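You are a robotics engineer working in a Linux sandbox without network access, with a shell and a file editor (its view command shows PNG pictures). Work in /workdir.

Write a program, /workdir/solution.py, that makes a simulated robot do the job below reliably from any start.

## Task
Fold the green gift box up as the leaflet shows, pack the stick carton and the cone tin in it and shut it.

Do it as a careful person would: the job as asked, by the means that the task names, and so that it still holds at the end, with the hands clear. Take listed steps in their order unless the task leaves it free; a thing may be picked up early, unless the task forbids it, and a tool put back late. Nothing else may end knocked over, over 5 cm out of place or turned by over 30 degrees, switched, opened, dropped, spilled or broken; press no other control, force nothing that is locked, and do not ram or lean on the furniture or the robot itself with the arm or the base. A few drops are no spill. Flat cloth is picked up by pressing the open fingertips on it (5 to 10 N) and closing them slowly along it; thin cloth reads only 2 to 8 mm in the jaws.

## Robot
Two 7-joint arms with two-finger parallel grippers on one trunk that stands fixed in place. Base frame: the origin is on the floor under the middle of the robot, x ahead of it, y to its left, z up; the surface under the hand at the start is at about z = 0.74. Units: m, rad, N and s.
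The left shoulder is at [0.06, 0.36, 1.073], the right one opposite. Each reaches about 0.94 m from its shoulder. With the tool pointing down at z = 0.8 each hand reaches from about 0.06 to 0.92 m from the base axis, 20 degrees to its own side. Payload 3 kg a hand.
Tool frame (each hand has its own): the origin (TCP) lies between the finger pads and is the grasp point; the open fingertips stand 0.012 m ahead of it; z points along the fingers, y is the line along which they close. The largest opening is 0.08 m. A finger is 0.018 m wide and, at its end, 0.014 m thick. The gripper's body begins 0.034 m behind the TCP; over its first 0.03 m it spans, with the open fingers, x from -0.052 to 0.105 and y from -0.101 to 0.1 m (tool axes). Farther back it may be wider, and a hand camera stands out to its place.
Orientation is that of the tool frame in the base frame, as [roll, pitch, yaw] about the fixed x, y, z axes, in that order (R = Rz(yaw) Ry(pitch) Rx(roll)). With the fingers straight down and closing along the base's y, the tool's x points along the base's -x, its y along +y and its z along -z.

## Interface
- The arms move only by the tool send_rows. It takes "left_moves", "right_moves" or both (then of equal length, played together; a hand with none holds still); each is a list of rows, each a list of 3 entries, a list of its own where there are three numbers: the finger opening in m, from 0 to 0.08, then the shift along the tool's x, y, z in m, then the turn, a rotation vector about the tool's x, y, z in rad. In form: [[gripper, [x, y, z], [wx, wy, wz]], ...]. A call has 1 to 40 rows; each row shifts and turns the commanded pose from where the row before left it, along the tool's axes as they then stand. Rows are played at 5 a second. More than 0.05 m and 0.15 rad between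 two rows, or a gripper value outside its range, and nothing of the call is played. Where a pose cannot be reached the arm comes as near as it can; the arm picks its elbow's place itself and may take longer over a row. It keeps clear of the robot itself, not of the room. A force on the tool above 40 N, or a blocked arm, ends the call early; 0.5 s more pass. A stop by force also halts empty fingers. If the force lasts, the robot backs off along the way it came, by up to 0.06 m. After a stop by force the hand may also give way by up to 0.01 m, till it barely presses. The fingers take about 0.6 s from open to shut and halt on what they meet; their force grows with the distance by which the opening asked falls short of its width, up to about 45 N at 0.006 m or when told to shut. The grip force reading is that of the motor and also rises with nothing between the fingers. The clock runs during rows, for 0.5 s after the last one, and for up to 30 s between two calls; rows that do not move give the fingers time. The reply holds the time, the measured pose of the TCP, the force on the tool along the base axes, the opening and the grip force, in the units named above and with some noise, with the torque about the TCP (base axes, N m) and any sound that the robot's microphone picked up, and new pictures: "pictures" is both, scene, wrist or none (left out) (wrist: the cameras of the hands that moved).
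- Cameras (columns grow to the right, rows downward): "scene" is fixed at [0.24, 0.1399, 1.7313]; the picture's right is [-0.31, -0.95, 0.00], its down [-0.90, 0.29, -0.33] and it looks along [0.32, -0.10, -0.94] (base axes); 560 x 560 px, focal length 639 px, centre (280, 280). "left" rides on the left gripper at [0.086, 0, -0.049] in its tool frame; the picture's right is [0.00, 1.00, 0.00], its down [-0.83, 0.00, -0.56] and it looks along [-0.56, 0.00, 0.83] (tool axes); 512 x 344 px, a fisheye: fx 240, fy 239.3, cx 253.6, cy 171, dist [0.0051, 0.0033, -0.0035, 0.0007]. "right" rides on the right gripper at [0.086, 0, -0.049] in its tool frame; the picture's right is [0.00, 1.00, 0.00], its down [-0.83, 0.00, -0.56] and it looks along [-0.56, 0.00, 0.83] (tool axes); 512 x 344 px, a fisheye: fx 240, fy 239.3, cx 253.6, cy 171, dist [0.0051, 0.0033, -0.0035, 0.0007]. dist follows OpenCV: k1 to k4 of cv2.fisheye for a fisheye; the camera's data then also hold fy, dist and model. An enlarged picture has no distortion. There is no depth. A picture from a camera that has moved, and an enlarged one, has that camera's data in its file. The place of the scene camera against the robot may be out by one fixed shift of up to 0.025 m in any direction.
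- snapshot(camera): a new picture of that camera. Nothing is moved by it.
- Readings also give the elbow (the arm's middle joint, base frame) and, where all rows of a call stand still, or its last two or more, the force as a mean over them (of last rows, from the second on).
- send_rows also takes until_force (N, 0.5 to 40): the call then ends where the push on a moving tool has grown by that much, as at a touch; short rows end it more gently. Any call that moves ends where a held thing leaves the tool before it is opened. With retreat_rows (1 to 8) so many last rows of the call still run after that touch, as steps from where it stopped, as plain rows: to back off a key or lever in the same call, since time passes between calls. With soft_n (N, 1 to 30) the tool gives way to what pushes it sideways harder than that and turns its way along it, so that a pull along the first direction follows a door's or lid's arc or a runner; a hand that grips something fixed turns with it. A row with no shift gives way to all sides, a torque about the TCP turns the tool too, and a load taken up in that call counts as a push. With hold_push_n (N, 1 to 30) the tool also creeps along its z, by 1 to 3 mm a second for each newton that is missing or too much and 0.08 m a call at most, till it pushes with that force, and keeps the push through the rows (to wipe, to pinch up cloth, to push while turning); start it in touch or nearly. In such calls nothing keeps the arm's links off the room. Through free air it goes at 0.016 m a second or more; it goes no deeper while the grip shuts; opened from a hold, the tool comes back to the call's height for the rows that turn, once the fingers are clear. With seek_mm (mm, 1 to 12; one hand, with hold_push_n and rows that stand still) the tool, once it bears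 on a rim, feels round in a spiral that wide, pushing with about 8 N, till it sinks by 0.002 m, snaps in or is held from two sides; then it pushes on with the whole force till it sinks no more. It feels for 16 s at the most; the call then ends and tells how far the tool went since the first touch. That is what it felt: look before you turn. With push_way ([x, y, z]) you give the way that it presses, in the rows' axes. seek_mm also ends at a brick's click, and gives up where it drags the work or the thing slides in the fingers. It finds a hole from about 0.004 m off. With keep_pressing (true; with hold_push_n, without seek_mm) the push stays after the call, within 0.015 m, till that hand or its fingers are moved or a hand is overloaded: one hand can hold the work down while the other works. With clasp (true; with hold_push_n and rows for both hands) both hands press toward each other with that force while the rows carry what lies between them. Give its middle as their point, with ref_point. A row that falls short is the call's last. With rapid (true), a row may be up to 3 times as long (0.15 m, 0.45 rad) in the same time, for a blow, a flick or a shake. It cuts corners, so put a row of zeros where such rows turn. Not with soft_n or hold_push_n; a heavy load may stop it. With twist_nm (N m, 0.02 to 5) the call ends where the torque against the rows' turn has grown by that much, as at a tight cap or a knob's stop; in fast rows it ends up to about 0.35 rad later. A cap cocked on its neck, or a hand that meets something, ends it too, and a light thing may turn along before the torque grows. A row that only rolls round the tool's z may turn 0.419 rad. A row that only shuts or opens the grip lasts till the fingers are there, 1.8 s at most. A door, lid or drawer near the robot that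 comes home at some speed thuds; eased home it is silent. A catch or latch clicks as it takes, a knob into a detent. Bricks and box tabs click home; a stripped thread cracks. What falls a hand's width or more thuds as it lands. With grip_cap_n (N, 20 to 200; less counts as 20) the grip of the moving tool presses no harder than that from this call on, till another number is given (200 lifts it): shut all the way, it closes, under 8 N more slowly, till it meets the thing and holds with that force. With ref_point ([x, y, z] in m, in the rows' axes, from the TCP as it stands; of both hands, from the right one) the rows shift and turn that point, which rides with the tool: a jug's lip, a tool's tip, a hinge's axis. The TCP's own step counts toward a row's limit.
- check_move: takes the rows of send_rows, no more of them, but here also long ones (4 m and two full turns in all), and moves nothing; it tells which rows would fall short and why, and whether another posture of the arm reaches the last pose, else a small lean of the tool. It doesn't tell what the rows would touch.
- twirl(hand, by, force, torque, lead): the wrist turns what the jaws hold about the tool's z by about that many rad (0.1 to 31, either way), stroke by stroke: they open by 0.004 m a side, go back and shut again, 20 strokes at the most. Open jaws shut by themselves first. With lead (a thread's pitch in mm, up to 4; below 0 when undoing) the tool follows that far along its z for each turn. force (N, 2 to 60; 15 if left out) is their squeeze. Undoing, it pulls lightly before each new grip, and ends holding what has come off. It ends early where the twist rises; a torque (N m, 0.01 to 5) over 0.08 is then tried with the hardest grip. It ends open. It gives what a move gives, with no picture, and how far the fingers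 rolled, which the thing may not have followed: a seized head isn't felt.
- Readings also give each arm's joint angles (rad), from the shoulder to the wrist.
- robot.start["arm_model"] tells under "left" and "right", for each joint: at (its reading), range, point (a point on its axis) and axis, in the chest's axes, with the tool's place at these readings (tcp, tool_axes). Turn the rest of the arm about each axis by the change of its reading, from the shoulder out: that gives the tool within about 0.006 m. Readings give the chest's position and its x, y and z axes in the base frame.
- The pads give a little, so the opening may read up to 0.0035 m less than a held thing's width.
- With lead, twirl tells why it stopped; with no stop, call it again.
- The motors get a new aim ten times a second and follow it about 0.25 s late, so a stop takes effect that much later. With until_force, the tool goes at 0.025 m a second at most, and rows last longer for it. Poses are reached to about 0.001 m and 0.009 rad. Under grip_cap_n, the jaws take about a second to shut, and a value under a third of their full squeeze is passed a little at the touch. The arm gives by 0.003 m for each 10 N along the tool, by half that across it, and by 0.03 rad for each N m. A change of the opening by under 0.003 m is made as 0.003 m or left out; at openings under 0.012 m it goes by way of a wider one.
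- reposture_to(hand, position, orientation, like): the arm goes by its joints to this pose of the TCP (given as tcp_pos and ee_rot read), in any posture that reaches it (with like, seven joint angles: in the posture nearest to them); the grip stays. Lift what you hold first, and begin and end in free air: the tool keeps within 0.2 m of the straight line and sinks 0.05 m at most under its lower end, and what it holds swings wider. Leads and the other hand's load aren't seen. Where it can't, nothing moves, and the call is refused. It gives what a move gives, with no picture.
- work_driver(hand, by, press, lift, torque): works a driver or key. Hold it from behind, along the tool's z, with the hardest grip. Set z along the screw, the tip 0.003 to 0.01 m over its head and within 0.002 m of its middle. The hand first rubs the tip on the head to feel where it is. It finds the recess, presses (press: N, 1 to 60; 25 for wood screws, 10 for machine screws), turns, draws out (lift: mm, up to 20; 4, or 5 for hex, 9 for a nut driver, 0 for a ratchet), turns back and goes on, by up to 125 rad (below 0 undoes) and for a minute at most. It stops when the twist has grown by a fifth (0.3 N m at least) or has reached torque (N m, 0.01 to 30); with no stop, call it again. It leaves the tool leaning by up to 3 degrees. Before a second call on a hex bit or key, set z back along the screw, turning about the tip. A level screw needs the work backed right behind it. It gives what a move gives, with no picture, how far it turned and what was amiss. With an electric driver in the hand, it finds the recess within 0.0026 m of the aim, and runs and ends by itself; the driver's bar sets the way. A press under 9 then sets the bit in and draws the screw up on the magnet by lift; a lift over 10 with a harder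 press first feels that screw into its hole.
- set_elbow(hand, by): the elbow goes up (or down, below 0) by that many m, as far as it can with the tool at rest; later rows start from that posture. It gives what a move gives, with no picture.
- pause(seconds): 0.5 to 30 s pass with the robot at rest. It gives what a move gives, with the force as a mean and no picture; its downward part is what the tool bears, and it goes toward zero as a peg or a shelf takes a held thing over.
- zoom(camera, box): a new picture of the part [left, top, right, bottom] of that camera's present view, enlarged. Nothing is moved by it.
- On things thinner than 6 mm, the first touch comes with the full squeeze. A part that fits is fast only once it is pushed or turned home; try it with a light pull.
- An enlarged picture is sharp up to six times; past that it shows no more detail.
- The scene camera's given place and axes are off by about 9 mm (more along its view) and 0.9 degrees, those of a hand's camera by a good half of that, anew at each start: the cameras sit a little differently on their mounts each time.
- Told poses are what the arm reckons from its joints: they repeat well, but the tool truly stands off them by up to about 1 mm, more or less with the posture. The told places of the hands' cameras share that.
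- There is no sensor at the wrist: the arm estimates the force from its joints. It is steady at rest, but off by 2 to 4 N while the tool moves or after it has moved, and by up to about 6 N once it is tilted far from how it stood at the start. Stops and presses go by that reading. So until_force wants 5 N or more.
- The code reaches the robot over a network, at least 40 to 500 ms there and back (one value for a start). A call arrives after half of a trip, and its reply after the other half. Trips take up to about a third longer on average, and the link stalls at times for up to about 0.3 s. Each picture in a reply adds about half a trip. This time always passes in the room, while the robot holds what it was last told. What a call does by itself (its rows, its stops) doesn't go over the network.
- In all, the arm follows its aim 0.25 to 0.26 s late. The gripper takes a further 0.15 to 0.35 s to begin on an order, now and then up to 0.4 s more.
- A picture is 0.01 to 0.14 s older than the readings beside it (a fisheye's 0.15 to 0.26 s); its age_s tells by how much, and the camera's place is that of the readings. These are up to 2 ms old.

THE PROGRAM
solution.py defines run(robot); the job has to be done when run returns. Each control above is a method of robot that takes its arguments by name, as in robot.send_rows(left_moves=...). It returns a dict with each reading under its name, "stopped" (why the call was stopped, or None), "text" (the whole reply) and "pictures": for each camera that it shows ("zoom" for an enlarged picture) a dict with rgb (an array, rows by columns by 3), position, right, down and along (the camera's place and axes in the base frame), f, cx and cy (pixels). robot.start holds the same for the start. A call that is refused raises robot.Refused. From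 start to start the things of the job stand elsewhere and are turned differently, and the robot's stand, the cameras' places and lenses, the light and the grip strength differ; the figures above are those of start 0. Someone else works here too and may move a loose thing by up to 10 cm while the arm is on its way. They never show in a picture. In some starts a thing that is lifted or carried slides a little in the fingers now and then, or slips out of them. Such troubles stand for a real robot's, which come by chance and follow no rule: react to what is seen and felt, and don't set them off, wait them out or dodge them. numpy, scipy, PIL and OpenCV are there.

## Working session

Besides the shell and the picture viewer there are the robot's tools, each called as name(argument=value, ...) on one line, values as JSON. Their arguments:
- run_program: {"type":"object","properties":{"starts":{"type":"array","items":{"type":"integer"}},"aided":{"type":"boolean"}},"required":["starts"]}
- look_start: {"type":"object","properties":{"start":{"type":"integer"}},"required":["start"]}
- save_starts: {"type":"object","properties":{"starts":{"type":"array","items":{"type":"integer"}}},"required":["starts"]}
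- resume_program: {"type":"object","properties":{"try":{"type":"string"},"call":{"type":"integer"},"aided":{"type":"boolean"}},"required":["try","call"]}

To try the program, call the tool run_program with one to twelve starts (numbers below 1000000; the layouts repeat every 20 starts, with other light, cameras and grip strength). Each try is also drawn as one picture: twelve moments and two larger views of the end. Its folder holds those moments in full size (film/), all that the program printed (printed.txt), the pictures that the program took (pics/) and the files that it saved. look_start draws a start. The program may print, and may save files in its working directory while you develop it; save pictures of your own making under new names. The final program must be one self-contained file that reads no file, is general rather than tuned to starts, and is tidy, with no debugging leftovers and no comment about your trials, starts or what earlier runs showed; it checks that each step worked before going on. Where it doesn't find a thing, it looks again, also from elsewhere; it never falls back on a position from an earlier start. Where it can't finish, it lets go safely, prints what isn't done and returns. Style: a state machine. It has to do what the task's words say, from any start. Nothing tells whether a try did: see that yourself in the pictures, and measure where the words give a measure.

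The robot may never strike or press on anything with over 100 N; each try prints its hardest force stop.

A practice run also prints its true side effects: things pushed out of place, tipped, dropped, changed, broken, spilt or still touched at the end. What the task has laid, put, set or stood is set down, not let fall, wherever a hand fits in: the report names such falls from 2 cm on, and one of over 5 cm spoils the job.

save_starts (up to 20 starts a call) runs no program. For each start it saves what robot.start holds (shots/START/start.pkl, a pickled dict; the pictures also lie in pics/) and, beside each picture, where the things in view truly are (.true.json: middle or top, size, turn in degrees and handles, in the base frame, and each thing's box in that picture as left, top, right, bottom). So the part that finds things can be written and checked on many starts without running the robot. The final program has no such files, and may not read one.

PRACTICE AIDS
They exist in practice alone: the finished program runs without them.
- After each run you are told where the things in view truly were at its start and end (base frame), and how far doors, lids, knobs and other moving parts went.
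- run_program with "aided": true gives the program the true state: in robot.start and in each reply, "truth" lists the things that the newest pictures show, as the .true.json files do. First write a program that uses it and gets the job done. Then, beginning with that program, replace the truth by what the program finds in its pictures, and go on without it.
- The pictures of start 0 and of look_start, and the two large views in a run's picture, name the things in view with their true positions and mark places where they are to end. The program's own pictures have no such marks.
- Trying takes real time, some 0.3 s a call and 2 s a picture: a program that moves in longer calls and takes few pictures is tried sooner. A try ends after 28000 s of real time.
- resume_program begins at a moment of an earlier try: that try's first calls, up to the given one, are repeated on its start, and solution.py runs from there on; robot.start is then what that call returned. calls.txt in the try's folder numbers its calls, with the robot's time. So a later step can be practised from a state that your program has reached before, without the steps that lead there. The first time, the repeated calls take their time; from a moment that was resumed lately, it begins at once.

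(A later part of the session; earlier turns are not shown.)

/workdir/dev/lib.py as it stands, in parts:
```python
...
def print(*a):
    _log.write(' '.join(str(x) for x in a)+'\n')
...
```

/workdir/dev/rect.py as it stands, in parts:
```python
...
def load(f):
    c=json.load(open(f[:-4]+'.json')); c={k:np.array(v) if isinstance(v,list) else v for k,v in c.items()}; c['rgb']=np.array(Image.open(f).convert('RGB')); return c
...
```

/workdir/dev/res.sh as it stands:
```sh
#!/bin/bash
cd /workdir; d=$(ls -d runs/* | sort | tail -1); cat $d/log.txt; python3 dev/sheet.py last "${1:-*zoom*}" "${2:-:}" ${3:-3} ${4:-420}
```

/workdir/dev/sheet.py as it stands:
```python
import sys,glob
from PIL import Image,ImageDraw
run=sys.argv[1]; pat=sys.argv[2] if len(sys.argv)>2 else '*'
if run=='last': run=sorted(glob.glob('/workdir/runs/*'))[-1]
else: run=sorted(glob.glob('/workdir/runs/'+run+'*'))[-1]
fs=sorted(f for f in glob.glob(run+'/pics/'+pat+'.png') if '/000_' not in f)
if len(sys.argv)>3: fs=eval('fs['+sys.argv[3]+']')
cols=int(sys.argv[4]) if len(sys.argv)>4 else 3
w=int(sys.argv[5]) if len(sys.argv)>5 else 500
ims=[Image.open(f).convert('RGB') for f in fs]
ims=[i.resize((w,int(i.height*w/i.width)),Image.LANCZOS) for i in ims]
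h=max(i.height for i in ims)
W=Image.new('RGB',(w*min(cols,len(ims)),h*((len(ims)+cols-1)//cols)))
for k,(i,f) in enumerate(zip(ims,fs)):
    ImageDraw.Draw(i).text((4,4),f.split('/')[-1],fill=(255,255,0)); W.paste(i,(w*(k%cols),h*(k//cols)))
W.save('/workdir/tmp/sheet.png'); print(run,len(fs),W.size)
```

```bash
cd /workdir/dev; ./res.sh '*' : 4 400
```

```text
[0.3296 0.0056 0.74  ] -89.85243495857831
[pin] t=17.2 l: e=[0.  0.3 9. ] a=0.5 F=[-6.6  5.3 27.2] w=69.4 r: e=[ 0.1 -0.6 -0.3] a=0.2 F=[ 0.8  1.4 -0.9] w=80.0
NOTE right hand out of reach, approached as far as the arm can: row 8 (row 8: the arm would meet the robot's body; short by 0.014 m and 0.0 rad)
[below] t=21.7 l: e=[0.2 0.2 9. ] a=0.6 F=[-6.5  5.3 27.2] w=69.4 r: e=[0. 0. 0.] a=0.0 F=[0.8 0.9 0.3] w=80.0
       | box [0.2 0.2] dyaw -0.0 z 0.741 tilt 0
NOTE right hand out of reach, approached as far as the arm can: row 1 (row 1: the arm would meet the robot's body; short by 0.021 m and 0.0 rad)
[24] t=23.0 l: e=[0.2 0.2 9. ] a=0.6 F=[-6.1  4.7 27. ] w=69.4 r: e=[0. 0. 0.] a=0.0 F=[1.8 0.9 0.6] w=80.0
       | box [0.4 0.2] dyaw -0.1 z 0.741 tilt 0
NOTE stopped in row 2 (left hand): the force on the tool passed its limit at 40 N (the readings are from after the stop); the commanded pose is now the measured one
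[64] t=24.4 l: e=[2.6 0.1 9.5] a=1.0 F=[ 1.8  0.2 -2.8] w=69.4 r: e=[0. 0. 0.] a=0.0 F=[2.3 2.8 0. ] w=80.0
       | box [-1.5 13.2] dyaw 2.5 z 0.742 tilt 0
[pinched] t=28.6 l: e=[ 2.4 -0.4  9.1] a=0.8 F=[ 0.8 -0.5 -0.4] w=69.4 r: e=[ 0.1 -0.1 -0.6] a=0.2 F=[ 2.6  2.3 -0.7] w=0.0
       | box [-1.3 13.2] dyaw 2.6 z 0.741 tilt 0
25.0
[pin] t=37.4 l: e=[ 2.9  0.2 11.6] a=0.8 F=[1.3 1.  1.3] w=69.4 r: e=[ 0.4 -0.3 -0.9] a=0.3 F=[1.5 1.1 0.2] w=0.0
[ready] t=37.4 l: e=[ 2.9  0.2 11.6] a=0.8 F=[1.3 1.  1.3] w=69.4 r: e=[ 0.4 -0.3 -0.9] a=0.3 F=[1.5 1.1 0.2] w=0.0
       | box [-1.4 13. ] dyaw 2.8 z 0.741 tilt 0
[tilted] t=41.0 l: e=[ 2.6  0.3 11.9] a=0.8 F=[0.7 2.  0. ] w=69.4 r: e=[0.3 0.5 0.1] a=0.4 F=[ 0.5  0.  -0.6] w=0.0
       | box [-1.4 13. ] dyaw 2.8 z 0.741 tilt 0
[down] t=44.6 l: e=[ 2.8  0.4 11.8] a=0.8 F=[-1.7  1.2  2.8] w=69.4 r: e=[-0.1 -0.5 -0.9] a=0.1 F=[1.9 1.3 0.2] w=0.0
       | box [-1.4 13. ] dyaw 2.8 z 0.741 tilt 0
[tent 35] t=47.0 l: e=[ 2.7  0.4 11.9] a=0.8 F=[-2.4 -0.7  1. ] w=69.4 r: e=[ 0.2 -0.5 -0.7] a=0.1 F=[0.1 1.2 0.8] w=0.0
       | box [-1.4 13. ] dyaw 2.8 z 0.741 tilt 0
[tent 60] t=49.4 l: e=[ 2.7  0.4 11.9] a=0.8 F=[-2.1 -0.8  1.1] w=69.4 r: e=[ 0.  -0.4 -0.9] a=0.1 F=[0.7 1.2 1.1] w=0.0
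       | box [-1.4 13. ] dyaw 2.8 z 0.741 tilt 0
[tent 80] t=51.6 l: e=[ 2.7  0.4 11.9] a=0.8 F=[-1.6 -0.8  0.9] w=69.4 r: e=[ 0.5 -0.9 -0.8] a=0.1 F=[1.8 1.5 0.4] w=0.0
       | box [-1.4 13. ] dyaw 2.8 z 0.741 tilt 0
[tent 100] t=53.8 l: e=[ 2.7  0.4 11.9] a=0.8 F=[-2.4 -0.6  2. ] w=69.4 r: e=[ 0.4 -0.6 -1. ] a=0.1 F=[ 0.8  1.9 -0.4] w=0.0
       | box [-1.4 13. ] dyaw 2.8 z 0.741 tilt 0
/workdir/runs/019_start3 12 (1600, 1200)
```

View /workdir/tmp/sheet.png

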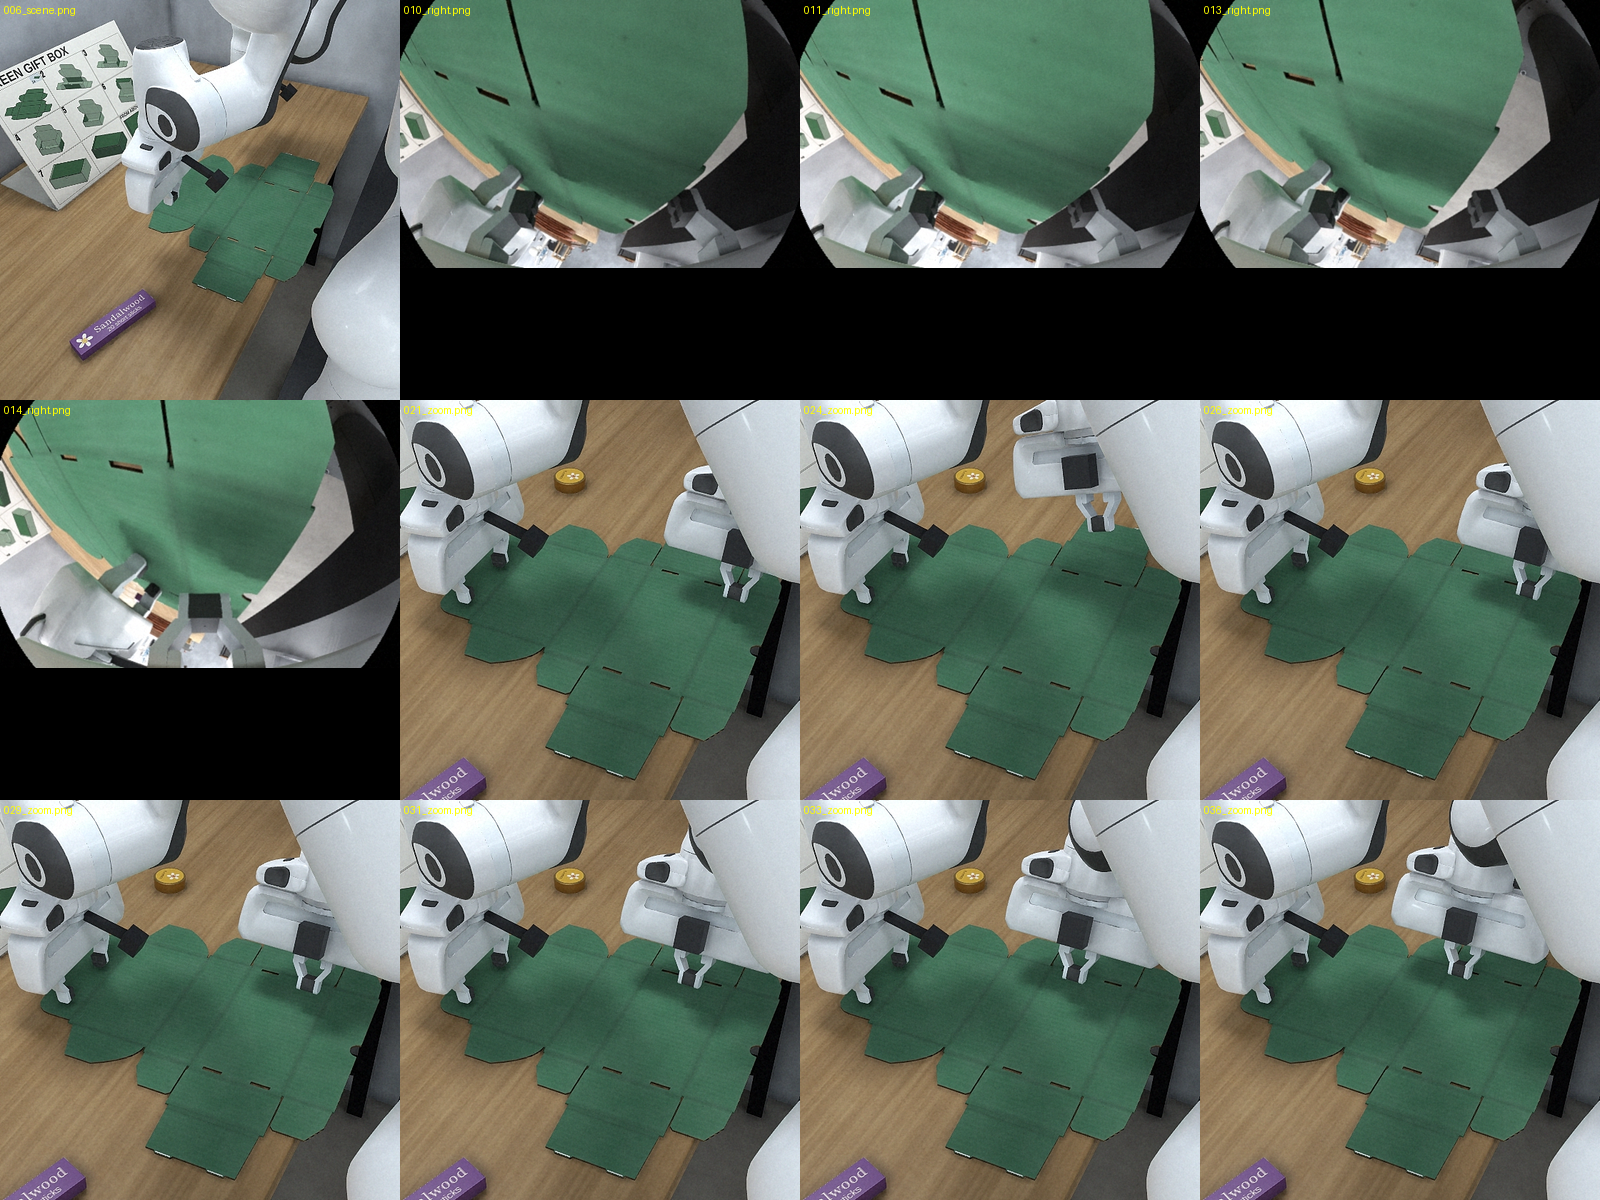

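```bash
cd /workdir; python3 - <<'E'
import json
for s in range(20):
    T={}
    for c in ('scene','left','right'):
        t=json.load(open(f'shots/{s}/pics/000_{c}.true.json')); t=t if isinstance(t,list) else t.get('things',t)
        for x in t: T[x['name']]=x
    f=lambda n:(f"{T[n]['centre'][0]:.3f} {T[n]['centre'][1]:6.3f} {T[n]['yaw']:5.0f}" if n in T else '-'*18)
    print(f'{s:2d}','box',f('green gift box'),'| leaf',f('leaflet'),'| cart',f('stick carton'),'| tin',f('cone tin'))
E
for r in 003 004 005 006 007 008 009 010 011 012; do echo == $r; cat runs/${r}*/log.txt runs/${r}*/printed.txt 2>/dev/null | grep -E "ang:|=-[0-9]{2}" | grep -E "[-][1-9][0-9]\.?[0-9]?[,} ]" | head -3 | cut -c1-220; done; cat dev/e5.py | head -40
```

```text
 0 box 0.414 -0.053   -83 | leaf ------------------ | cart 0.612  0.272  -105 | tin 0.666 -0.220  -170
 1 box 0.554 -0.129    35 | leaf ------------------ | cart 0.483  0.324    51 | tin 0.446 -0.395   155
 2 box 0.500  0.033   140 | leaf 0.832  0.093   -90 | cart 0.448  0.418   -41 | tin 0.503 -0.359   111
 3 box 0.414  0.024   -93 | leaf 0.818 -0.014   -94 | cart 0.451  0.382  -108 | tin 0.603 -0.231   101
 4 box 0.448 -0.044   -95 | leaf ------------------ | cart 0.468  0.299   -74 | tin 0.533 -0.411   -62
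 5 box 0.585  0.051  -142 | leaf ------------------ | cart 0.651  0.311   130 | tin 0.581 -0.338   -66
 6 box 0.430  0.113   -69 | leaf 0.830  0.076   -90 | cart 0.503  0.465   117 | tin 0.462 -0.271   -82
 7 box 0.546 -0.105   -77 | leaf ------------------ | cart 0.551  0.315    63 | tin 0.494 -0.349    19
 8 box 0.482  0.050  -115 | leaf ------------------ | cart 0.523  0.372   153 | tin 0.552 -0.260   114
 9 box 0.423 -0.116  -109 | leaf ------------------ | cart 0.471  0.230    50 | tin 0.399 -0.418   125
10 box 0.526 -0.097  -135 | leaf ------------------ | cart 0.601  0.264  -117 | tin 0.615 -0.505   -34
11 box 0.476  0.071   -64 | leaf ------------------ | cart 0.465  0.429   138 | tin 0.542 -0.269   -58
12 box 0.530  0.049  -117 | leaf ------------------ | cart 0.635  0.422   115 | tin 0.503 -0.269   147
13 box 0.492 -0.102   146 | leaf ------------------ | cart 0.449  0.282  -154 | tin 0.638 -0.348  -173
14 box 0.441 -0.044   -78 | leaf ------------------ | cart 0.500  0.287    75 | tin 0.465 -0.462  -121
15 box 0.448  0.072   -85 | leaf ------------------ | cart 0.540  0.356   -57 | tin 0.543 -0.303    52
16 box 0.510 -0.069   120 | leaf 0.812 -0.119   -89 | cart 0.380  0.267   148 | tin 0.474 -0.430    76
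17 box 0.418  0.087   -81 | leaf ------------------ | cart 0.469  0.408    10 | tin 0.505 -0.207  -129
18 box 0.416 -0.195  -105 | leaf ------------------ | cart 0.537  0.167    62 | tin 0.482 -0.538    -1
19 box 0.400 -0.112   -92 | leaf ------------------ | cart 0.492  0.246   118 | tin 0.500 -0.445  -162
== 003
== 004
   ang: {} [([0.451, -0.045, 0.742], -94.0, 0)]
   ang: {} [([0.451, -0.045, 0.742], -94.0, 0)]
   ang: {} [([0.451, -0.045, 0.742], -94.0, 0)]
== 005
   ang: {} [([0.449, -0.044, 0.742], -95.0, 0)]
   ang: {} [([0.449, -0.045, 0.742], -95.0, 0)]
   ang: {} [([0.449, -0.045, 0.742], -95.0, 0)]
== 006
   ang: {'back wall': 4.8, 'front wall': 1.2} [([0.454, -0.046, 0.747], -94.0, 5)]
   ang: {} [([0.456, -0.046, 0.741], -93.0, 0)]
   ang: {} [([0.459, -0.048, 0.742], -92.0, 0)]
== 007
   ang: {'front wall': 1.0} [([0.45, -0.045, 0.741], -94.0, 0)]
   ang: {'front wall': 1.0} [([0.45, -0.045, 0.741], -94.0, 0)]
   ang: {'front wall': 1.0} [([0.45, -0.045, 0.741], -94.0, 0)]
== 008
   ang: {'front wall': 3.9, 'back wall': 0.8} [([0.449, -0.046, 0.742], -95.0, 1)]
   ang: {'front wall': 7.4, 'back wall': 3.3} [([0.45, -0.047, 0.745], -95.0, 3)]
   ang: {'front wall': 36.2, 'right outer wall': 0.8, 'left outer wall': 0.7} [([0.452, -0.047, 0.742], -95.0, 0)]
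== 009
   ang: {} [([0.451, -0.045, 0.741], -94.0, 0)]
   ang: {} [([0.451, -0.045, 0.741], -94.0, 0)]
   ang: {} [([0.45, -0.045, 0.741], -94.0, 0)]
== 010
   ang: {'front wall': 6.6} [([0.449, -0.043, 0.741], -95.0, 0)]
   ang: {} [([0.449, -0.043, 0.741], -95.0, 0)]
   ang: {} [([0.449, -0.043, 0.741], -95.0, 0)]
== 011
   ang: {'front wall': 1.1} [([0.452, -0.044, 0.742], -95.0, 0)]
   ang: {'front wall': 1.3} [([0.451, -0.043, 0.741], -95.0, 0)]
   ang: {'front wall': 1.3} [([0.451, -0.043, 0.741], -95.0, 0)]
== 012
   ang: {'left outer wall': 1.2, 'front wall': 42.7, 'left back ear': 1.3, 'left lid wing': 1.2} [([0.454, -0.049, 0.744], -94.0, 1)]
   ang: {'front wall': 56.9, 'left front ear': -1.6, 'left back ear': 1.3, 'left lid wing': 1.2} [([0.455, -0.049, 0.741], -94.0, 0)]
   ang: {'front wall': 26.9, 'left front ear': -1.5, 'left back ear': 1.3, 'left lid wing': 1.2} [([0.455, -0.049, 0.741], -94.0, 0)]
def run(robot):
    b=Bot(robot); B=Frame([0.4503,-0.047],-95)
    b.g['left']=0.0
    b.go({'left':(b.cmd['left'][0]+V(0,0,0.06),),'right':(b.cmd['right'][0]+V(0,0,0.06),)})
    RL=B.tool(180,180,20)
    pl=lambda z: tip(B.p(-135,0,z),RL,(9,0,12))
    b.go([{'left':(pl(60),RL,0.08)},{'left':(pl(6),)}]); b.show('above')
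    r=b.go({'left':(None,),'n':10},hold_push_n=20,keep_pressing=True); b.show('pin')
    RR=B.tool(-20,-20,0); RR=B.tool(-45)
    # pad corner of the outer finger
    X1=20
    RR=B.tool(0,-90,3)
    pr=lambda y,z,R=RR: tip(B.p(X1,y,z),R,(0,40,12))
    b.go([{'right':(pr(-125,60),RR,0.08)},{'right':(pr(-122,6),)}]); b.show('low')
    b.go({'right':(pr(-114,6),),'n':6}); b.show('touch')
    r0=58.5
    r=b.go([{'right':(pr(-56.5-r0*cs(a)[0],1.5-8+r0*cs(a)[1]),)} for a in np.linspace(12,50,12)]+[{'right':(None,),'n':2}],pictures='wrist'); b.show(f'arc'); b.angles(r)
    r0=50
    def Q(a): return pr(-56.5-r0*cs(a)[0]-1.5*cs(a)[1]-(8 if a<60 else 0),1.5-1.5*cs(a)[0]+r0*cs(a)[1]-(8 if a<60 else 0))
    for A in (60,90,110,130,150):
        r=b.go([{'right':(Q(a),)} for a in np.linspace(max(A-30,50),A,8)]+[{'right':(None,),'n':3}],pictures='wrist'); b.show(f'arc{A}')
        b.angles(r)
        a=max(A-70,25)
        r=b.go([{'right':(Q(a),)} for a in np.linspace(A,a,6)]+[{'right':(None,),'n':3}],pictures='wrist'); b.show(f'back')
        b.angles(r)
    robot.pause(seconds=20)
    b.angles(b.snap('right'))
```

```bash
cd /workdir; for r in 006 008 010 012 013 014 015 016 017; do echo == $r; cat runs/${r}*/log.txt 2>/dev/null | cut -c1-170 | head -14; done; ls runs/012*/
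```

```text
== 006
[above] t=3.8 l: e=[-0.5 -0.3 -0.1] a=0.1 F=[ 1.5 -0.6  1.1] w=0.0 r: e=[0.1 0.3 0.3] a=0.3 F=[ 0.3 -0.1 -1.5] w=0.0
[pin] t=5.9 l: e=[ 0.2 -0.4 -2. ] a=0.2 F=[-7.3  5.7 24.6] w=0.0 r: e=[-0.1  0.4  0.5] a=0.3 F=[-0.1  0.6 -1.5] w=0.0
--- side 0 3
[low] t=7.7 l: e=[ 0.5 -0.7 -2. ] a=0.2 F=[-6.5  5.2 24.4] w=0.0 r: e=[-0.6  0.1  0.4] a=0.3 F=[ 0.7  1.7 -0.7] w=0.0
STOP stopped in row 4 (right hand): the force on the tool passed its limit at 40 N (the reading
[push] t=9.0 l: e=[ 0.2 -0.9 -1.7] a=0.2 F=[-0.7 -0.5  2.3] w=0.0 r: e=[0. 0. 0.] a=0.0 F=[ 0.   0.5 -1. ] w=10.0
[arc] t=11.6 l: e=[ 1.2 -0.6 -1.4] a=0.3 F=[ 1.9 -1.   4. ] w=0.0 r: e=[-0.4 -0.5 -0.5] a=0.2 F=[-1.8 -1.4 -3.6] w=0.0
   ang: {'back wall': 4.8, 'front wall': 1.2} [([0.454, -0.046, 0.747], -94.0, 5)]
--- side -10 3
[low] t=14.1 l: e=[ 0.8 -0.7 -1.7] a=0.2 F=[ 0.8 -1.6  4.5] w=0.0 r: e=[-0.  -0.2  0.2] a=0.2 F=[ 0.1 -0.1  0.5] w=0.0
STOP stopped in row 4 (right hand): the force on the tool passed its limit at 40 N (the reading
[push] t=15.6 l: e=[ 0.7 -0.5 -1.6] a=0.2 F=[ 1.5 -1.2  1.8] w=0.0 r: e=[0. 0. 0.] a=0.0 F=[ 0.  -0.2  0.2] w=0.0
[arc] t=18.1 l: e=[ 1.  -0.6 -1.6] a=0.3 F=[ 1.4 -1.6  1.5] w=0.0 r: e=[-0.5 -0.2 -0.2] a=0.0 F=[ 0.9 -0.3 -2. ] w=0.0
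   ang: {} [([0.456, -0.046, 0.741], -93.0, 0)]
== 008
[above] t=4.0 l: e=[-0.2 -0.1  0.2] a=0.1 F=[ 0.1 -0.4  2.1] w=0.0 r: e=[-0.2  0.3  0.3] a=0.2 F=[ 0.8 -0.4  0.1] w=0.0
[pin] t=6.5 l: e=[-0.3 -2.2 -4.3] a=0.6 F=[ 1.4  6.9 17.7] w=0.0 r: e=[-0.2  0.4  0.3] a=0.2 F=[ 1.  -0.4  0.2] w=0.0
[low] t=8.5 l: e=[-0.5 -2.6 -4.3] a=0.6 F=[ 0.2  5.7 17.4] w=0.0 r: e=[0.3 0.4 0. ] a=0.1 F=[ 0.7 -0.2  0.6] w=0.0
[touch -117] t=9.5 l: e=[-0.5 -2.6 -4.3] a=0.6 F=[-0.2  5.6 18. ] w=0.0 r: e=[-0.3 -0.1 -0.2] a=0.1 F=[-1.5  0.5 -1.8] w=0.0
[touch -116] t=10.4 l: e=[-0.5 -2.6 -4.3] a=0.6 F=[-0.1  5.6 17.9] w=0.0 r: e=[-1.2 -0.  -0.2] a=0.2 F=[-3.5  0.7 -1.4] w=0.0
[touch -115] t=11.4 l: e=[-0.4 -2.7 -4.3] a=0.6 F=[ 0.   5.5 17.8] w=0.0 r: e=[-2.1  0.2 -0.2] a=0.1 F=[-5.1 -0.7 -1. ] w=0.0
[touch -114] t=12.3 l: e=[-0.5 -2.7 -4.4] a=0.6 F=[ 0.3  5.2 17.5] w=0.0 r: e=[-3.   0.3 -0.2] a=0.2 F=[-6.5  0.7 -0.6] w=0.0
[arc8] t=14.5 l: e=[-0.  -3.1 -4.4] a=0.6 F=[ 1.6  3.6 17.1] w=0.0 r: e=[-3.   0.2 -1.3] a=0.3 F=[-8.4  0.1 -3.6] w=0.0
   ang: {'front wall': 3.9, 'back wall': 0.8} [([0.449, -0.046, 0.742], -95.0, 1)]
[arc20] t=16.7 l: e=[ 0.8 -3.5 -3.5] a=0.7 F=[ 3.6  2.3 17.5] w=0.0 r: e=[-4.4 -0.3 -1.3] a=0.4 F=[-9.6  0.6 -2.5] w=0.0
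   ang: {'front wall': 7.4, 'back wall': 3.3} [([0.45, -0.047, 0.745], -95.0, 3)]
[arc45] t=18.8 l: e=[ 3.2 -3.8 -4.2] a=1.1 F=[10.6 -0.3 14.6] w=0.0 r: e=[-3.1 -0.1 -0.7] a=0.3 F=[-7.6  0.8 -0.3] w=0.0
   ang: {'front wall': 36.2, 'right outer wall': 0.8, 'left outer wall': 0.7} [([0.452, -0.047, 0.742], -95.0, 0)]
[arc90] t=19.8 l: e=[ 1.3 -3.7 -4.4] a=0.9 F=[ 6.3  1.7 16.4] w=0.0 r: e=[-39.8   3.7  -5.1] a=0.2 F=[-0.2  0.6 -1.2] w=0.0
== 010
[above] t=3.6 l: e=[-0.6  0.4  0.4] a=0.2 F=[ 0.1 -0.8  0.2] w=0.0 r: e=[-0.1 -0.2 -1. ] a=0.1 F=[ 0.5  0.4 -0.8] w=80.1
[press] t=4.9 l: e=[-1.   0.4  0.5] a=0.1 F=[ 0.6 -0.8  0.5] w=0.0 r: e=[-0.  -0.2  6.7] a=0.1 F=[-3.3 -4.9 19.8] w=80.1
[squeeze] t=6.7 l: e=[-1.   0.4  0.5] a=0.1 F=[ 0.3 -0.8  0.6] w=0.0 r: e=[0.1 0.2 6.7] a=0.2 F=[-1.8 -4.4 19.6] w=75.7
2.9
[roll 5] t=8.9 l: e=[-1.   0.4  0.4] a=0.1 F=[ 0.3 -0.9  1.1] w=0.0 r: e=[-0.1  0.7  3.8] a=1.2 F=[-3.2 -4.2  9.6] w=75.3
1.3
   ang: {'front wall': 6.6} [([0.449, -0.043, 0.741], -95.0, 0)]
[roll 15] t=10.8 l: e=[-0.9  0.4  0.4] a=0.1 F=[ 0.3 -0.6  1.1] w=0.0 r: e=[0.2 0.8 3.7] a=1.0 F=[-2.2 -0.4  7.7] w=70.7
0.0
   ang: {} [([0.449, -0.043, 0.741], -95.0, 0)]
[roll 30] t=12.8 l: e=[-0.9  0.4  0.4] a=0.1 F=[ 0.4 -0.3  1. ] w=0.0 r: e=[0.3 0.5 3.5] a=1.0 F=[-4.5 -3.3  9.4] w=66.5
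0.1
   ang: {} [([0.449, -0.043, 0.741], -95.0, 0)]
NOTE stops so far: 1, the hardest at 40 N | stopped in row 1 (right hand): the force on the tool passed its limit at 40 N (the readings are from after the stop); the comm
== 012
NOTE stopped in row 7 (left hand): the force on the tool passed its limit at 40 N (the readings are from after the stop); the commanded pose is now the measured one
[above] t=24.1 l: e=[0. 0. 0.] a=0.0 F=[-1.5  1.2  4.4] w=79.7 r: e=[ 0.6 -0.4 -0.5] a=0.1 F=[ 2.2 -0.2 -1.6] w=0.0
[pin] t=26.7 l: e=[ 1.  -1.4 -0.9] a=0.7 F=[-6.1  6.5 21.2] w=79.2 r: e=[ 0.2 -0.2 -0.3] a=0.1 F=[ 2.1 -0.5 -1.4] w=0.0
[low] t=30.2 l: e=[ 1.  -1.5 -0.9] a=0.7 F=[-5.   3.7 21.6] w=79.4 r: e=[-0.1 -0.3 -1. ] a=0.2 F=[ 0.3  1.4 -0.3] w=80.1
[touch] t=32.0 l: e=[ 1.3 -1.8 -0.8] a=0.7 F=[-3.9  3.1 20.1] w=79.4 r: e=[-2.1  0.  -1.1] a=0.4 F=[-4.6 -0.3  0.6] w=80.1
[arc] t=35.4 l: e=[ 2.7 -2.4 -0.9] a=1.2 F=[-0.6  2.7 21. ] w=79.6 r: e=[-3.5 -0.8 -1.1] a=0.6 F=[-8.1 -2.5 -2.9] w=80.1
   ang: {'left outer wall': 1.2, 'front wall': 42.7, 'left back ear': 1.3, 'left lid wing': 1.2} [([0.454, -0.049, 0.744], -94.0, 1)]
[arc60] t=38.1 l: e=[ 3.  -2.4 -0.9] a=1.3 F=[ 0.2  2.3 20.9] w=79.6 r: e=[-2.6 -0.5 -0.5] a=0.7 F=[-8.  -2.1  1.9] w=80.1
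   ang: {'front wall': 56.9, 'left front ear': -1.6, 'left back ear': 1.3, 'left lid wing': 1.2} [([0.455, -0.049, 0.741], -94.0, 0)]
[back] t=40.5 l: e=[ 3.  -2.4 -0.9] a=1.2 F=[-0.2  2.5 21.4] w=79.6 r: e=[ 0.3  0.5 -0.7] a=0.1 F=[ 2.   0.8 -1.4] w=80.1
   ang: {'front wall': 26.9, 'left front ear': -1.5, 'left back ear': 1.3, 'left lid wing': 1.2} [([0.455, -0.049, 0.741], -94.0, 0)]
[arc90] t=43.5 l: e=[ 3.4 -2.2 -0.9] a=0.8 F=[ 1.3  2.7 21. ] w=79.9 r: e=[-2.9 -0.6 -1.3] a=0.6 F=[-5.2 -1.4  0.1] w=80.1
   ang: {'front wall': 78.7, 'left front ear': -24.9, 'left back ear': 1.3, 'left lid wing': 1.2} [([0.458, -0.05, 0.742], -93.0, 0)]
[back] t=46.1 l: e=[ 3.4 -2.2 -1. ] a=0.9 F=[ 1.   3.3 21. ] w=80.1 r: e=[-0.3  0.2 -0.4] a=0.2 F=[ 0.5  0.5 -0.9] w=80.1
== 013
[a] t=5.2 l: e=[-0.5 -0.1  0.4] a=0.3 F=[-1.1  1.1 -3.7] w=80.0 r: e=[-0.4  0.4  0.3] a=0.1 F=[ 1.3  0.2 -0.2] w=29.8
[b] t=6.2 l: e=[-0.3  0.3  0.3] a=0.3 F=[-0.1  0.  -3.6] w=80.0 r: e=[-0.4  0.2  0.4] a=0.1 F=[0.9 0.1 0. ] w=29.8
[b] t=10.2 l: e=[-0.3  0.2  0.3] a=0.3 F=[ 0.   0.1 -3.4] w=80.0 r: e=[-0.6  0.3  0.2] a=0.3 F=[ 0.3  1.2 -0.1] w=29.8
[b] t=16.6 l: e=[-0.4  0.3  0.3] a=0.3 F=[-0.1  0.1 -3.5] w=80.0 r: e=[-0.6  0.8  0.4] a=0.2 F=[-0.1  0.8 -0.6] w=29.8
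== 014
[press] t=6.2 l: e=[-0.  -0.2  3.4] a=0.4 F=[-1.4 -0.8  6.7] w=80.0 r: e=[-0.4  0.7 -0.4] a=0.0 F=[-0.1  0.5 -0.9] w=80.0
NOTE stopped in row 3 (left hand): the force on the tool passed its limit at 40 N (the readings are from after the stop); the commanded pose is now the measured one
[dragged] t=7.6 l: e=[0. 0. 0.] a=0.0 F=[1.7 1.2 0.1] w=80.0 r: e=[-0.2  0.7 -0.5] a=0.0 F=[ 0.4  0.8 -0.4] w=80.0
[arranged] t=7.6 l: e=[0. 0. 0.] a=0.0 F=[1.7 1.2 0.1] w=80.0 r: e=[-0.2  0.7 -0.5] a=0.0 F=[ 0.4  0.8 -0.4] w=80.0
       | box [-22.   58.8] dyaw -2.7 z 0.741 tilt 0
[pin] t=10.6 l: e=[ 0.  -0.2  7.8] a=0.4 F=[-7.1  5.  20.1] w=60.1 r: e=[-0.6  0.5 -0.3] a=0.1 F=[ 0.2  0.9 -0.7] w=80.0
[table] t=15.3 l: e=[ 0.2 -0.2  7.8] a=0.5 F=[-6.6  5.1 20. ] w=60.1 r: e=[-0.8  0.4  2. ] a=0.5 F=[ 0.2 -2.7  8.2] w=80.0
z0 0.7446806384130422
[push] t=17.4 l: e=[ 1.  -0.4  7.9] a=0.6 F=[-4.   2.3 20.6] w=60.1 r: e=[-1.3 -0.4 -0.7] a=0.3 F=[-3.8 -1.4 -0.5] w=80.0
[30] t=19.8 l: e=[ 1.4 -0.5  7.9] a=0.8 F=[-3.1  2.5 20.1] w=60.1 r: e=[-0.3  0.6 -0.9] a=0.2 F=[ 0.7  1.3 -0.7] w=80.0
       | box [0.5 2. ] dyaw 0.5 z 0.741 tilt 0
[112] t=23.4 l: e=[ 1.5 -0.5  7.9] a=0.8 F=[-3.   2.1 19.5] w=60.1 r: e=[-0.4  0.3 -0.8] a=0.2 F=[0.4 1.6 0.4] w=80.0
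       | box [0.5 2. ] dyaw 0.5 z 0.741 tilt 0
[rel] t=25.8 l: e=[ 1.5 -0.5  7.9] a=0.7 F=[-2.8  2.7 19.9] w=60.1 r: e=[-1.3  0.7 -0.7] a=0.2 F=[1.6 0.8 0.8] w=80.0
== 015
[pin] t=4.1 l: e=[-0.7  0.   9.8] a=0.5 F=[-7.5  5.6 27.1] w=60.1 r: e=[-0.5  0.   0.3] a=0.1 F=[ 0.2  1.4 -1. ] w=80.0
--- pad2
[push] t=11.7 l: e=[ 0.4 -0.4  9.8] a=0.8 F=[-6.3  2.5 26.3] w=60.1 r: e=[-2.1 -0.1  1. ] a=0.3 F=[-7.  -0.3  4.8] w=80.0
   at [ 85.1775 -75.3943   2.106 ]
[lift] t=14.4 l: e=[ 0.7 -0.6  9.8] a=0.8 F=[-6.1  2.  26.4] w=60.1 r: e=[-0.7 -0.1  0.7] a=0.1 F=[-0.3  1.2 -0.2] w=80.0
       | box [1.  2.3] dyaw 0.5 z 0.741 tilt 0
--- pad2 hard
[push] t=19.5 l: e=[ 1.1 -0.6  9.6] a=0.9 F=[-4.8  1.8 25.6] w=60.1 r: e=[-3.1  0.3  0.9] a=0.2 F=[-7.1  0.1  4.3] w=80.0
   at [ 84.9028 -73.9063   2.006 ]
[lift] t=22.1 l: e=[ 1.6 -0.8  9.6] a=1.1 F=[-3.3  1.2 25.3] w=60.1 r: e=[-0.   0.4  0.4] a=0.1 F=[-0.2 -0.4 -0.8] w=80.0
       | box [1.6 3.5] dyaw 1.0 z 0.741 tilt 0
--- back
[push] t=28.9 l: e=[ 1.6 -0.9  9.7] a=1.0 F=[-2.9  1.2 25.2] w=60.1 r: e=[-1.5 -0.3  1.2] a=0.1 F=[-3.7 -0.6  4.3] w=0.0
   at [  85.329  -128.2136    0.5   ]
== 016
[z1.5 v2 d-20] t=8.7 l: e=[0.7 0.3 1.7] a=0.3 F=[6.1 0.9 5.3] w=80.0 r: e=[-0.7  0.6 -0.1] a=0.0 F=[0.2 2.1 0.2] w=80.0
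    moved -7.5 x 1.3 yaw -0.0
[z1.5 v4 d-20] t=12.0 l: e=[ 0.6 -0.3  1.6] a=0.3 F=[ 6.5 -1.6  4.3] w=80.0 r: e=[-0.7  0.6 -0.1] a=0.0 F=[0.4 2.  0.3] w=80.0
    moved -7.5 x 1.9 yaw 0.2
NOTE stopped in row 3 (left hand): the force on the tool passed its limit at 40 N (the readings are from after the stop); the commanded pose is now the measured one
[z1.5 v7 d21] t=14.8 l: e=[0. 0. 0.] a=0.0 F=[-3.1 -0.7 -0.4] w=80.0 r: e=[-0.6  0.7 -0.1] a=0.0 F=[-0.5  1.1 -0.7] w=80.0
    moved 2.9 x 2.2 yaw 0.2
NOTE stopped in row 2 (left hand): the force on the tool passed its limit at 40 N (the readings are from after the stop); the commanded pose is now the measured one
[z-1 v1 d-10] t=18.4 l: e=[ 1.3 -1.7  4. ] a=0.3 F=[ 4.2 -1.7  7.5] w=80.0 r: e=[-0.7  0.6 -0.1] a=0.0 F=[-0.7  1.3 -0.3] w=80.0
    moved 1.7 x 2.5 yaw 0.0
NOTE stopped in row 10 (left hand): the force on the tool passed its limit at 40 N (the readings are from after the stop); the commanded pose is now the measured one
[z-1 v2 d-20] t=22.6 l: e=[0. 0. 0.] a=0.0 F=[ 0.  -0.7  2.2] w=80.0 r: e=[-0.7  0.6 -0.1] a=0.0 F=[-0.7  0.3 -1.5] w=80.0
    moved -9.5 x 2.0 yaw 0.1
NOTE stopped in row 4 (left hand): the force on the tool passed its limit at 40 N (the readings are from after the stop); the commanded pose is now the measured one
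== 017
[table] t=3.5 l: e=[-0.1  0.5  1.7] a=0.1 F=[-1.6  3.   6.5] w=0.0 r: e=[0.4 0.1 2.1] a=0.0 F=[-1.7  0.4  1.7] w=0.0
{'left': np.float64(0.20001521926948929), 'right': np.float64(0.6000021074296091)}
[caged] t=5.6 l: e=[-0.1  1.1 -0.5] a=0.1 F=[-0.6  2.2 -0.2] w=0.0 r: e=[-0.3  0.1 -0. ] a=0.1 F=[ 0.5  0.5 -0.2] w=0.0
[moved] t=8.4 l: e=[ 0.1  0.6 -0. ] a=0.4 F=[ 1.3  2.2 -1. ] w=0.0 r: e=[0.1 0.4 0.6] a=0.3 F=[ 0.9  0.9 -0.5] w=0.0
[arranged] t=10.3 l: e=[-0.2 -0.1 -0.5] a=0.3 F=[ 1.6  0.4 -0.7] w=0.0 r: e=[ 0.1 -0.4 -0.7] a=0.3 F=[-0.1  0.2 -1.1] w=0.0
       | box [-5.7  0.9] dyaw 0.0 z 0.742 tilt 0
CHECK 0 lift 20 every row is in reach
CHECK 0 tilt 20 every row is in reach
CHECK 0 lift 35 right hand would fall short: row 1 (row 1: the arm would meet the robot's body; short by 0.011 m and 0.07 rad; no clear posture reaches the last pose from
CHECK 0 tilt 35 every row is in reach
CHECK 0 lift 50 right hand would fall short: row 1 (row 1: the arm would meet the robot's body; short by 0.039 m and 0.244 rad; no clear posture reaches the last pose fro
CHECK 0 tilt 50 right hand would fall short: row 1 (row 1: the arm would meet the robot's body; short by 0.032 m and 0.209 rad; no clear posture reaches the last pose fro
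CHECK -0.04 lift 20 every row is in reach
CHECK -0.04 tilt 20 every row is in reach
calls.txt
film
film.png
log.txt
pics
printed.txt
solution.py
```

View /workdir/tmp/tops.png

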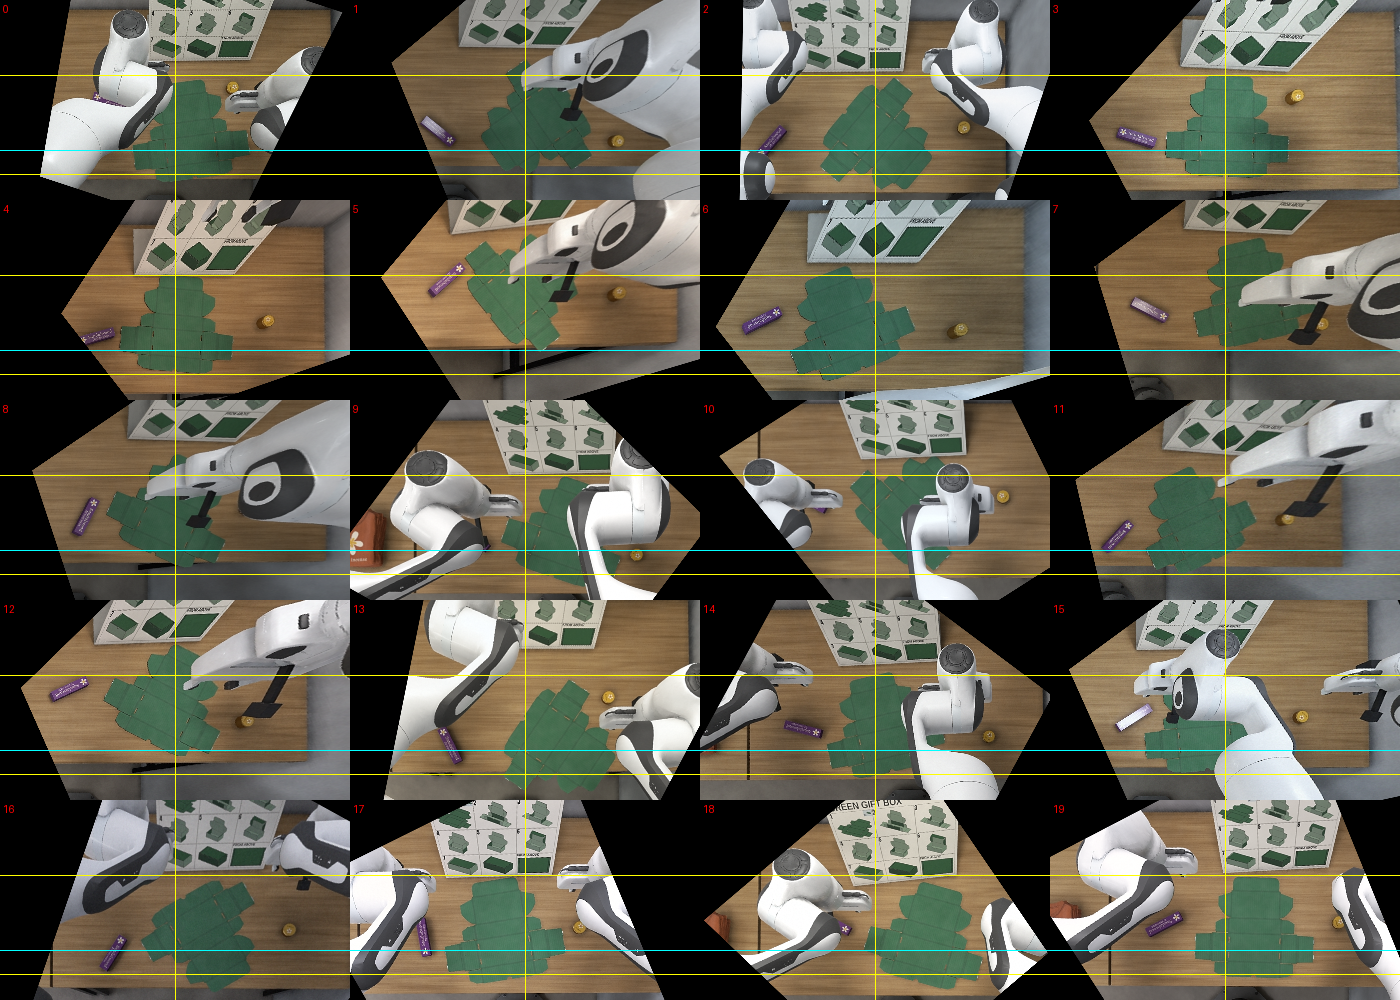

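```bash
cd /workdir; sed -n '/^def run/,$p' runs/012*/solution.py | head -30; echo ------; sed -n '/^def run/,$p' runs/015*/solution.py; echo; cat runs/015*/log.txt | tail -12 | cut -c1-170; echo -----; sed -n '/^def run/,$p' runs/008*/solution.py
```

```text
def run(robot):
    b=Bot(robot); B=Frame([0.4503,-0.047],-95)
    b.g['left']=0.0
    b.go({'left':(b.cmd['left'][0]+V(0,0,0.06),),'right':(b.cmd['right'][0]+V(0,0,0.06),)})
    RL=B.tool(180,180,20)
    pl=lambda z: tip(B.p(-135,0,z),RL,(9,0,12))
    b.go([{'left':(pl(60),RL,0.08)},{'left':(pl(6),)}]); b.show('above')
    r=b.go({'left':(None,),'n':10},hold_push_n=20,keep_pressing=True); b.show('pin')
    RR=B.tool(-20,-20,0); RR=B.tool(-45)
    # pad corner of the outer finger
    X1=20
    RR=B.tool(0,-90,3)
    pr=lambda y,z,R=RR: tip(B.p(X1,y,z),R,(0,40,12))
    b.go([{'right':(pr(-125,60),RR,0.08)},{'right':(pr(-122,6),)}]); b.show('low')
    b.go({'right':(pr(-114,6),),'n':6}); b.show('touch')
    r0=58.5
    r=b.go([{'right':(pr(-56.5-r0*cs(a)[0],1.5-8+r0*cs(a)[1]),)} for a in np.linspace(12,50,12)]+[{'right':(None,),'n':2}],pictures='wrist'); b.show(f'arc'); b.angles(r)
    r0=50
    def Q(a): return pr(-56.5-r0*cs(a)[0]-1.5*cs(a)[1]-(8 if a<60 else 0),1.5-1.5*cs(a)[0]+r0*cs(a)[1]-(8 if a<60 else 0))
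    for A in (60,90,110,130,150):
        r=b.go([{'right':(Q(a),)} for a in np.linspace(max(A-30,50),A,8)]+[{'right':(None,),'n':3}],pictures='wrist'); b.show(f'arc{A}')
        b.angles(r)
        a=max(A-70,25)
        r=b.go([{'right':(Q(a),)} for a in np.linspace(A,a,6)]+[{'right':(None,),'n':3}],pictures='wrist'); b.show(f'back')
        b.angles(r)
    robot.pause(seconds=20)
    b.angles(b.snap('right'))
------
def run(robot):
    b=Bot(robot); B=fit_truth(b.T,True)
    pin(b,B,'left',(-65,20),-90,fwd=-5,depth=10)
    X=85
    def trial(name,az,fwd,off,g,push,zl=-0.7):
        print('---',name)
        P=lambda y,z: H(B,(X,y,z),az,fwd,0,off,g)
        b.go([{'right':P(-122,25)},{'right':P(-119.5,5),'n':2},{'right':P(-119.5,zl),'n':3},{'right':P(-116.7+push,zl),'n':7},{'right':(None,),'n':1}]); b.show('push')
        print('   at',inb(b,B,'right'))
        r0=60.2-push
        r=b.go([{'right':P(-56.5-r0*cs(a)[0],zl+r0*cs(a)[1])} for a in [0.7,1.5,2.5,4,6,8,10,12]]+[{'right':(None,),'n':1}],pictures='wrist'); rep(b,r,'lift',B)
        b.go({'right':P(-124,14),'n':2})
    b.go({'right':H(B,(150,-100,100),0)})
    trial('pad2',0,2,(0,-40,-12),80,3.5,-0.3)
    trial('pad2 hard',0,2,(0,-40,-12),80,6,-0.3)
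    b.go({'right':H(B,(120,-140,40),0,g=0),'n':4})
    trial('back',0,0,(0,14,-12),0,4)
    trial('side',-45,0,(0,15,-12),0,4)
    b.go({'right':H(B,(150,-100,140),0)})
    b.go({'left':H(B,(-65,20,1.5),-90,-5),'n':3}); b.show('light')
    y=20
    for v in (2,3,5,7):
        y-=24
        r=b.go([{'left':H(B,(-65,y,1.5),-90,-5),'step':v/1000}]); b.show(f'drag{v}')
        if r['stopped']: b.go({'left':H(B,(-65,y,1.5),-90,-5),'n':3})
    view(b,B,'end')

--- side
[push] t=37.9 l: e=[ 1.7 -0.9  9.7] a=1.0 F=[-2.6  1.2 25.6] w=60.1 r: e=[-0.5  0.2  1.1] a=0.2 F=[-0.2  0.8 -0.9] w=0.0
   at [  84.8007 -128.236     0.4001]
[lift] t=40.5 l: e=[ 1.8 -0.9  9.7] a=1.0 F=[-2.2  1.2 25.2] w=60.1 r: e=[ 0.  -0.1  0.7] a=0.2 F=[-0.7 -0.3 -0.2] w=0.0
       | box [1.6 3.7] dyaw 1.0 z 0.741 tilt 0
[light] t=45.7 l: e=[0.7 0.  2.2] a=0.4 F=[ 0.6 -0.9  4.8] w=60.1 r: e=[-0.1  0.2  0.6] a=0.1 F=[ 0.6  0.1 -0.5] w=0.0
[drag2] t=49.0 l: e=[ 1.2 -0.1  2.3] a=0.4 F=[5.8 0.2 5.6] w=60.1 r: e=[-0.1  0.3  0.6] a=0.1 F=[ 0.3 -0.1 -0.4] w=0.0
[drag3] t=51.4 l: e=[1.  0.3 2.4] a=0.5 F=[ 1.6 -1.   9.9] w=60.1 r: e=[-0.2  0.3  0.6] a=0.1 F=[ 0.2 -0.2 -0.5] w=0.0
[drag5] t=53.3 l: e=[ 0.9 -0.1  2.3] a=0.5 F=[ 4.6 -2.2  3.3] w=60.1 r: e=[-0.1  0.3  0.6] a=0.1 F=[-0.2 -0.2 -0.4] w=0.0
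[drag7] t=54.9 l: e=[-0.2  0.6  2.4] a=0.5 F=[ 3.9 -0.7  6.9] w=60.1 r: e=[-0.2  0.3  0.6] a=0.1 F=[-0.5  0.  -0.4] w=0.0
[end] t=54.9 l: e=[-0.2  0.6  2.4] a=0.5 F=[ 3.9 -0.7  6.9] w=60.1 r: e=[-0.2  0.3  0.6] a=0.1 F=[-0.5  0.  -0.4] w=0.0
       | box [  5. -41.] dyaw 3.9 z 0.741 tilt 0
-----
def run(robot):
    b=Bot(robot); B=boxframe(b)
    RL=B.tool(-270,120,20)
    RL=B.tool(180,135,25)
    X0=30
    pl=lambda z: tip(B.p(X0,35,z),RL,(0,0,12))
    b.go([{'left':(pl(100),RL,0.0),'right':(B.p(85,-140,120),B.tool(-90),0.0)},{'left':(pl(11),)}]); b.show('above')
    r=b.go({'left':(None,),'n':10},hold_push_n=18,keep_pressing=True); b.show('pin')
    RR=B.tool(-90); off=(-9,0,12); g=0.0
    pr=lambda y,z: tip(B.p(X0,y,z),RR,off)
    b.go([{'right':(pr(-125,40),RR,g)},{'right':(pr(-122,5),RR,g)},{'right':(pr(-120,0.3),),'n':3}]); b.show('low')
    for y in (-117,-116,-115,-114):
        b.go({'right':(pr(y,0.3),),'n':2}); b.show(f'touch {y}')
    for a0,a1 in [(0,8),(8,20),(20,45),(45,90)]:
        r0=lambda a: 57.5-min(a,20)*0.05
        r=b.go([{'right':(pr(-56.5-r0(a)*cs(a)[0],0.3+min(r0(a)*cs(a)[1],45)),)} for a in np.linspace(a0,a1,6)]+[{'right':(None,),'n':2}],pictures='wrist'); b.show(f'arc{a1}')
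        b.angles(r)
    b.go({'right':(pr(-140,45),)}); b.show('off')
    b.angles(b.snap('right'))
    robot.pause(seconds=10)
    b.angles(b.snap('right'))
```

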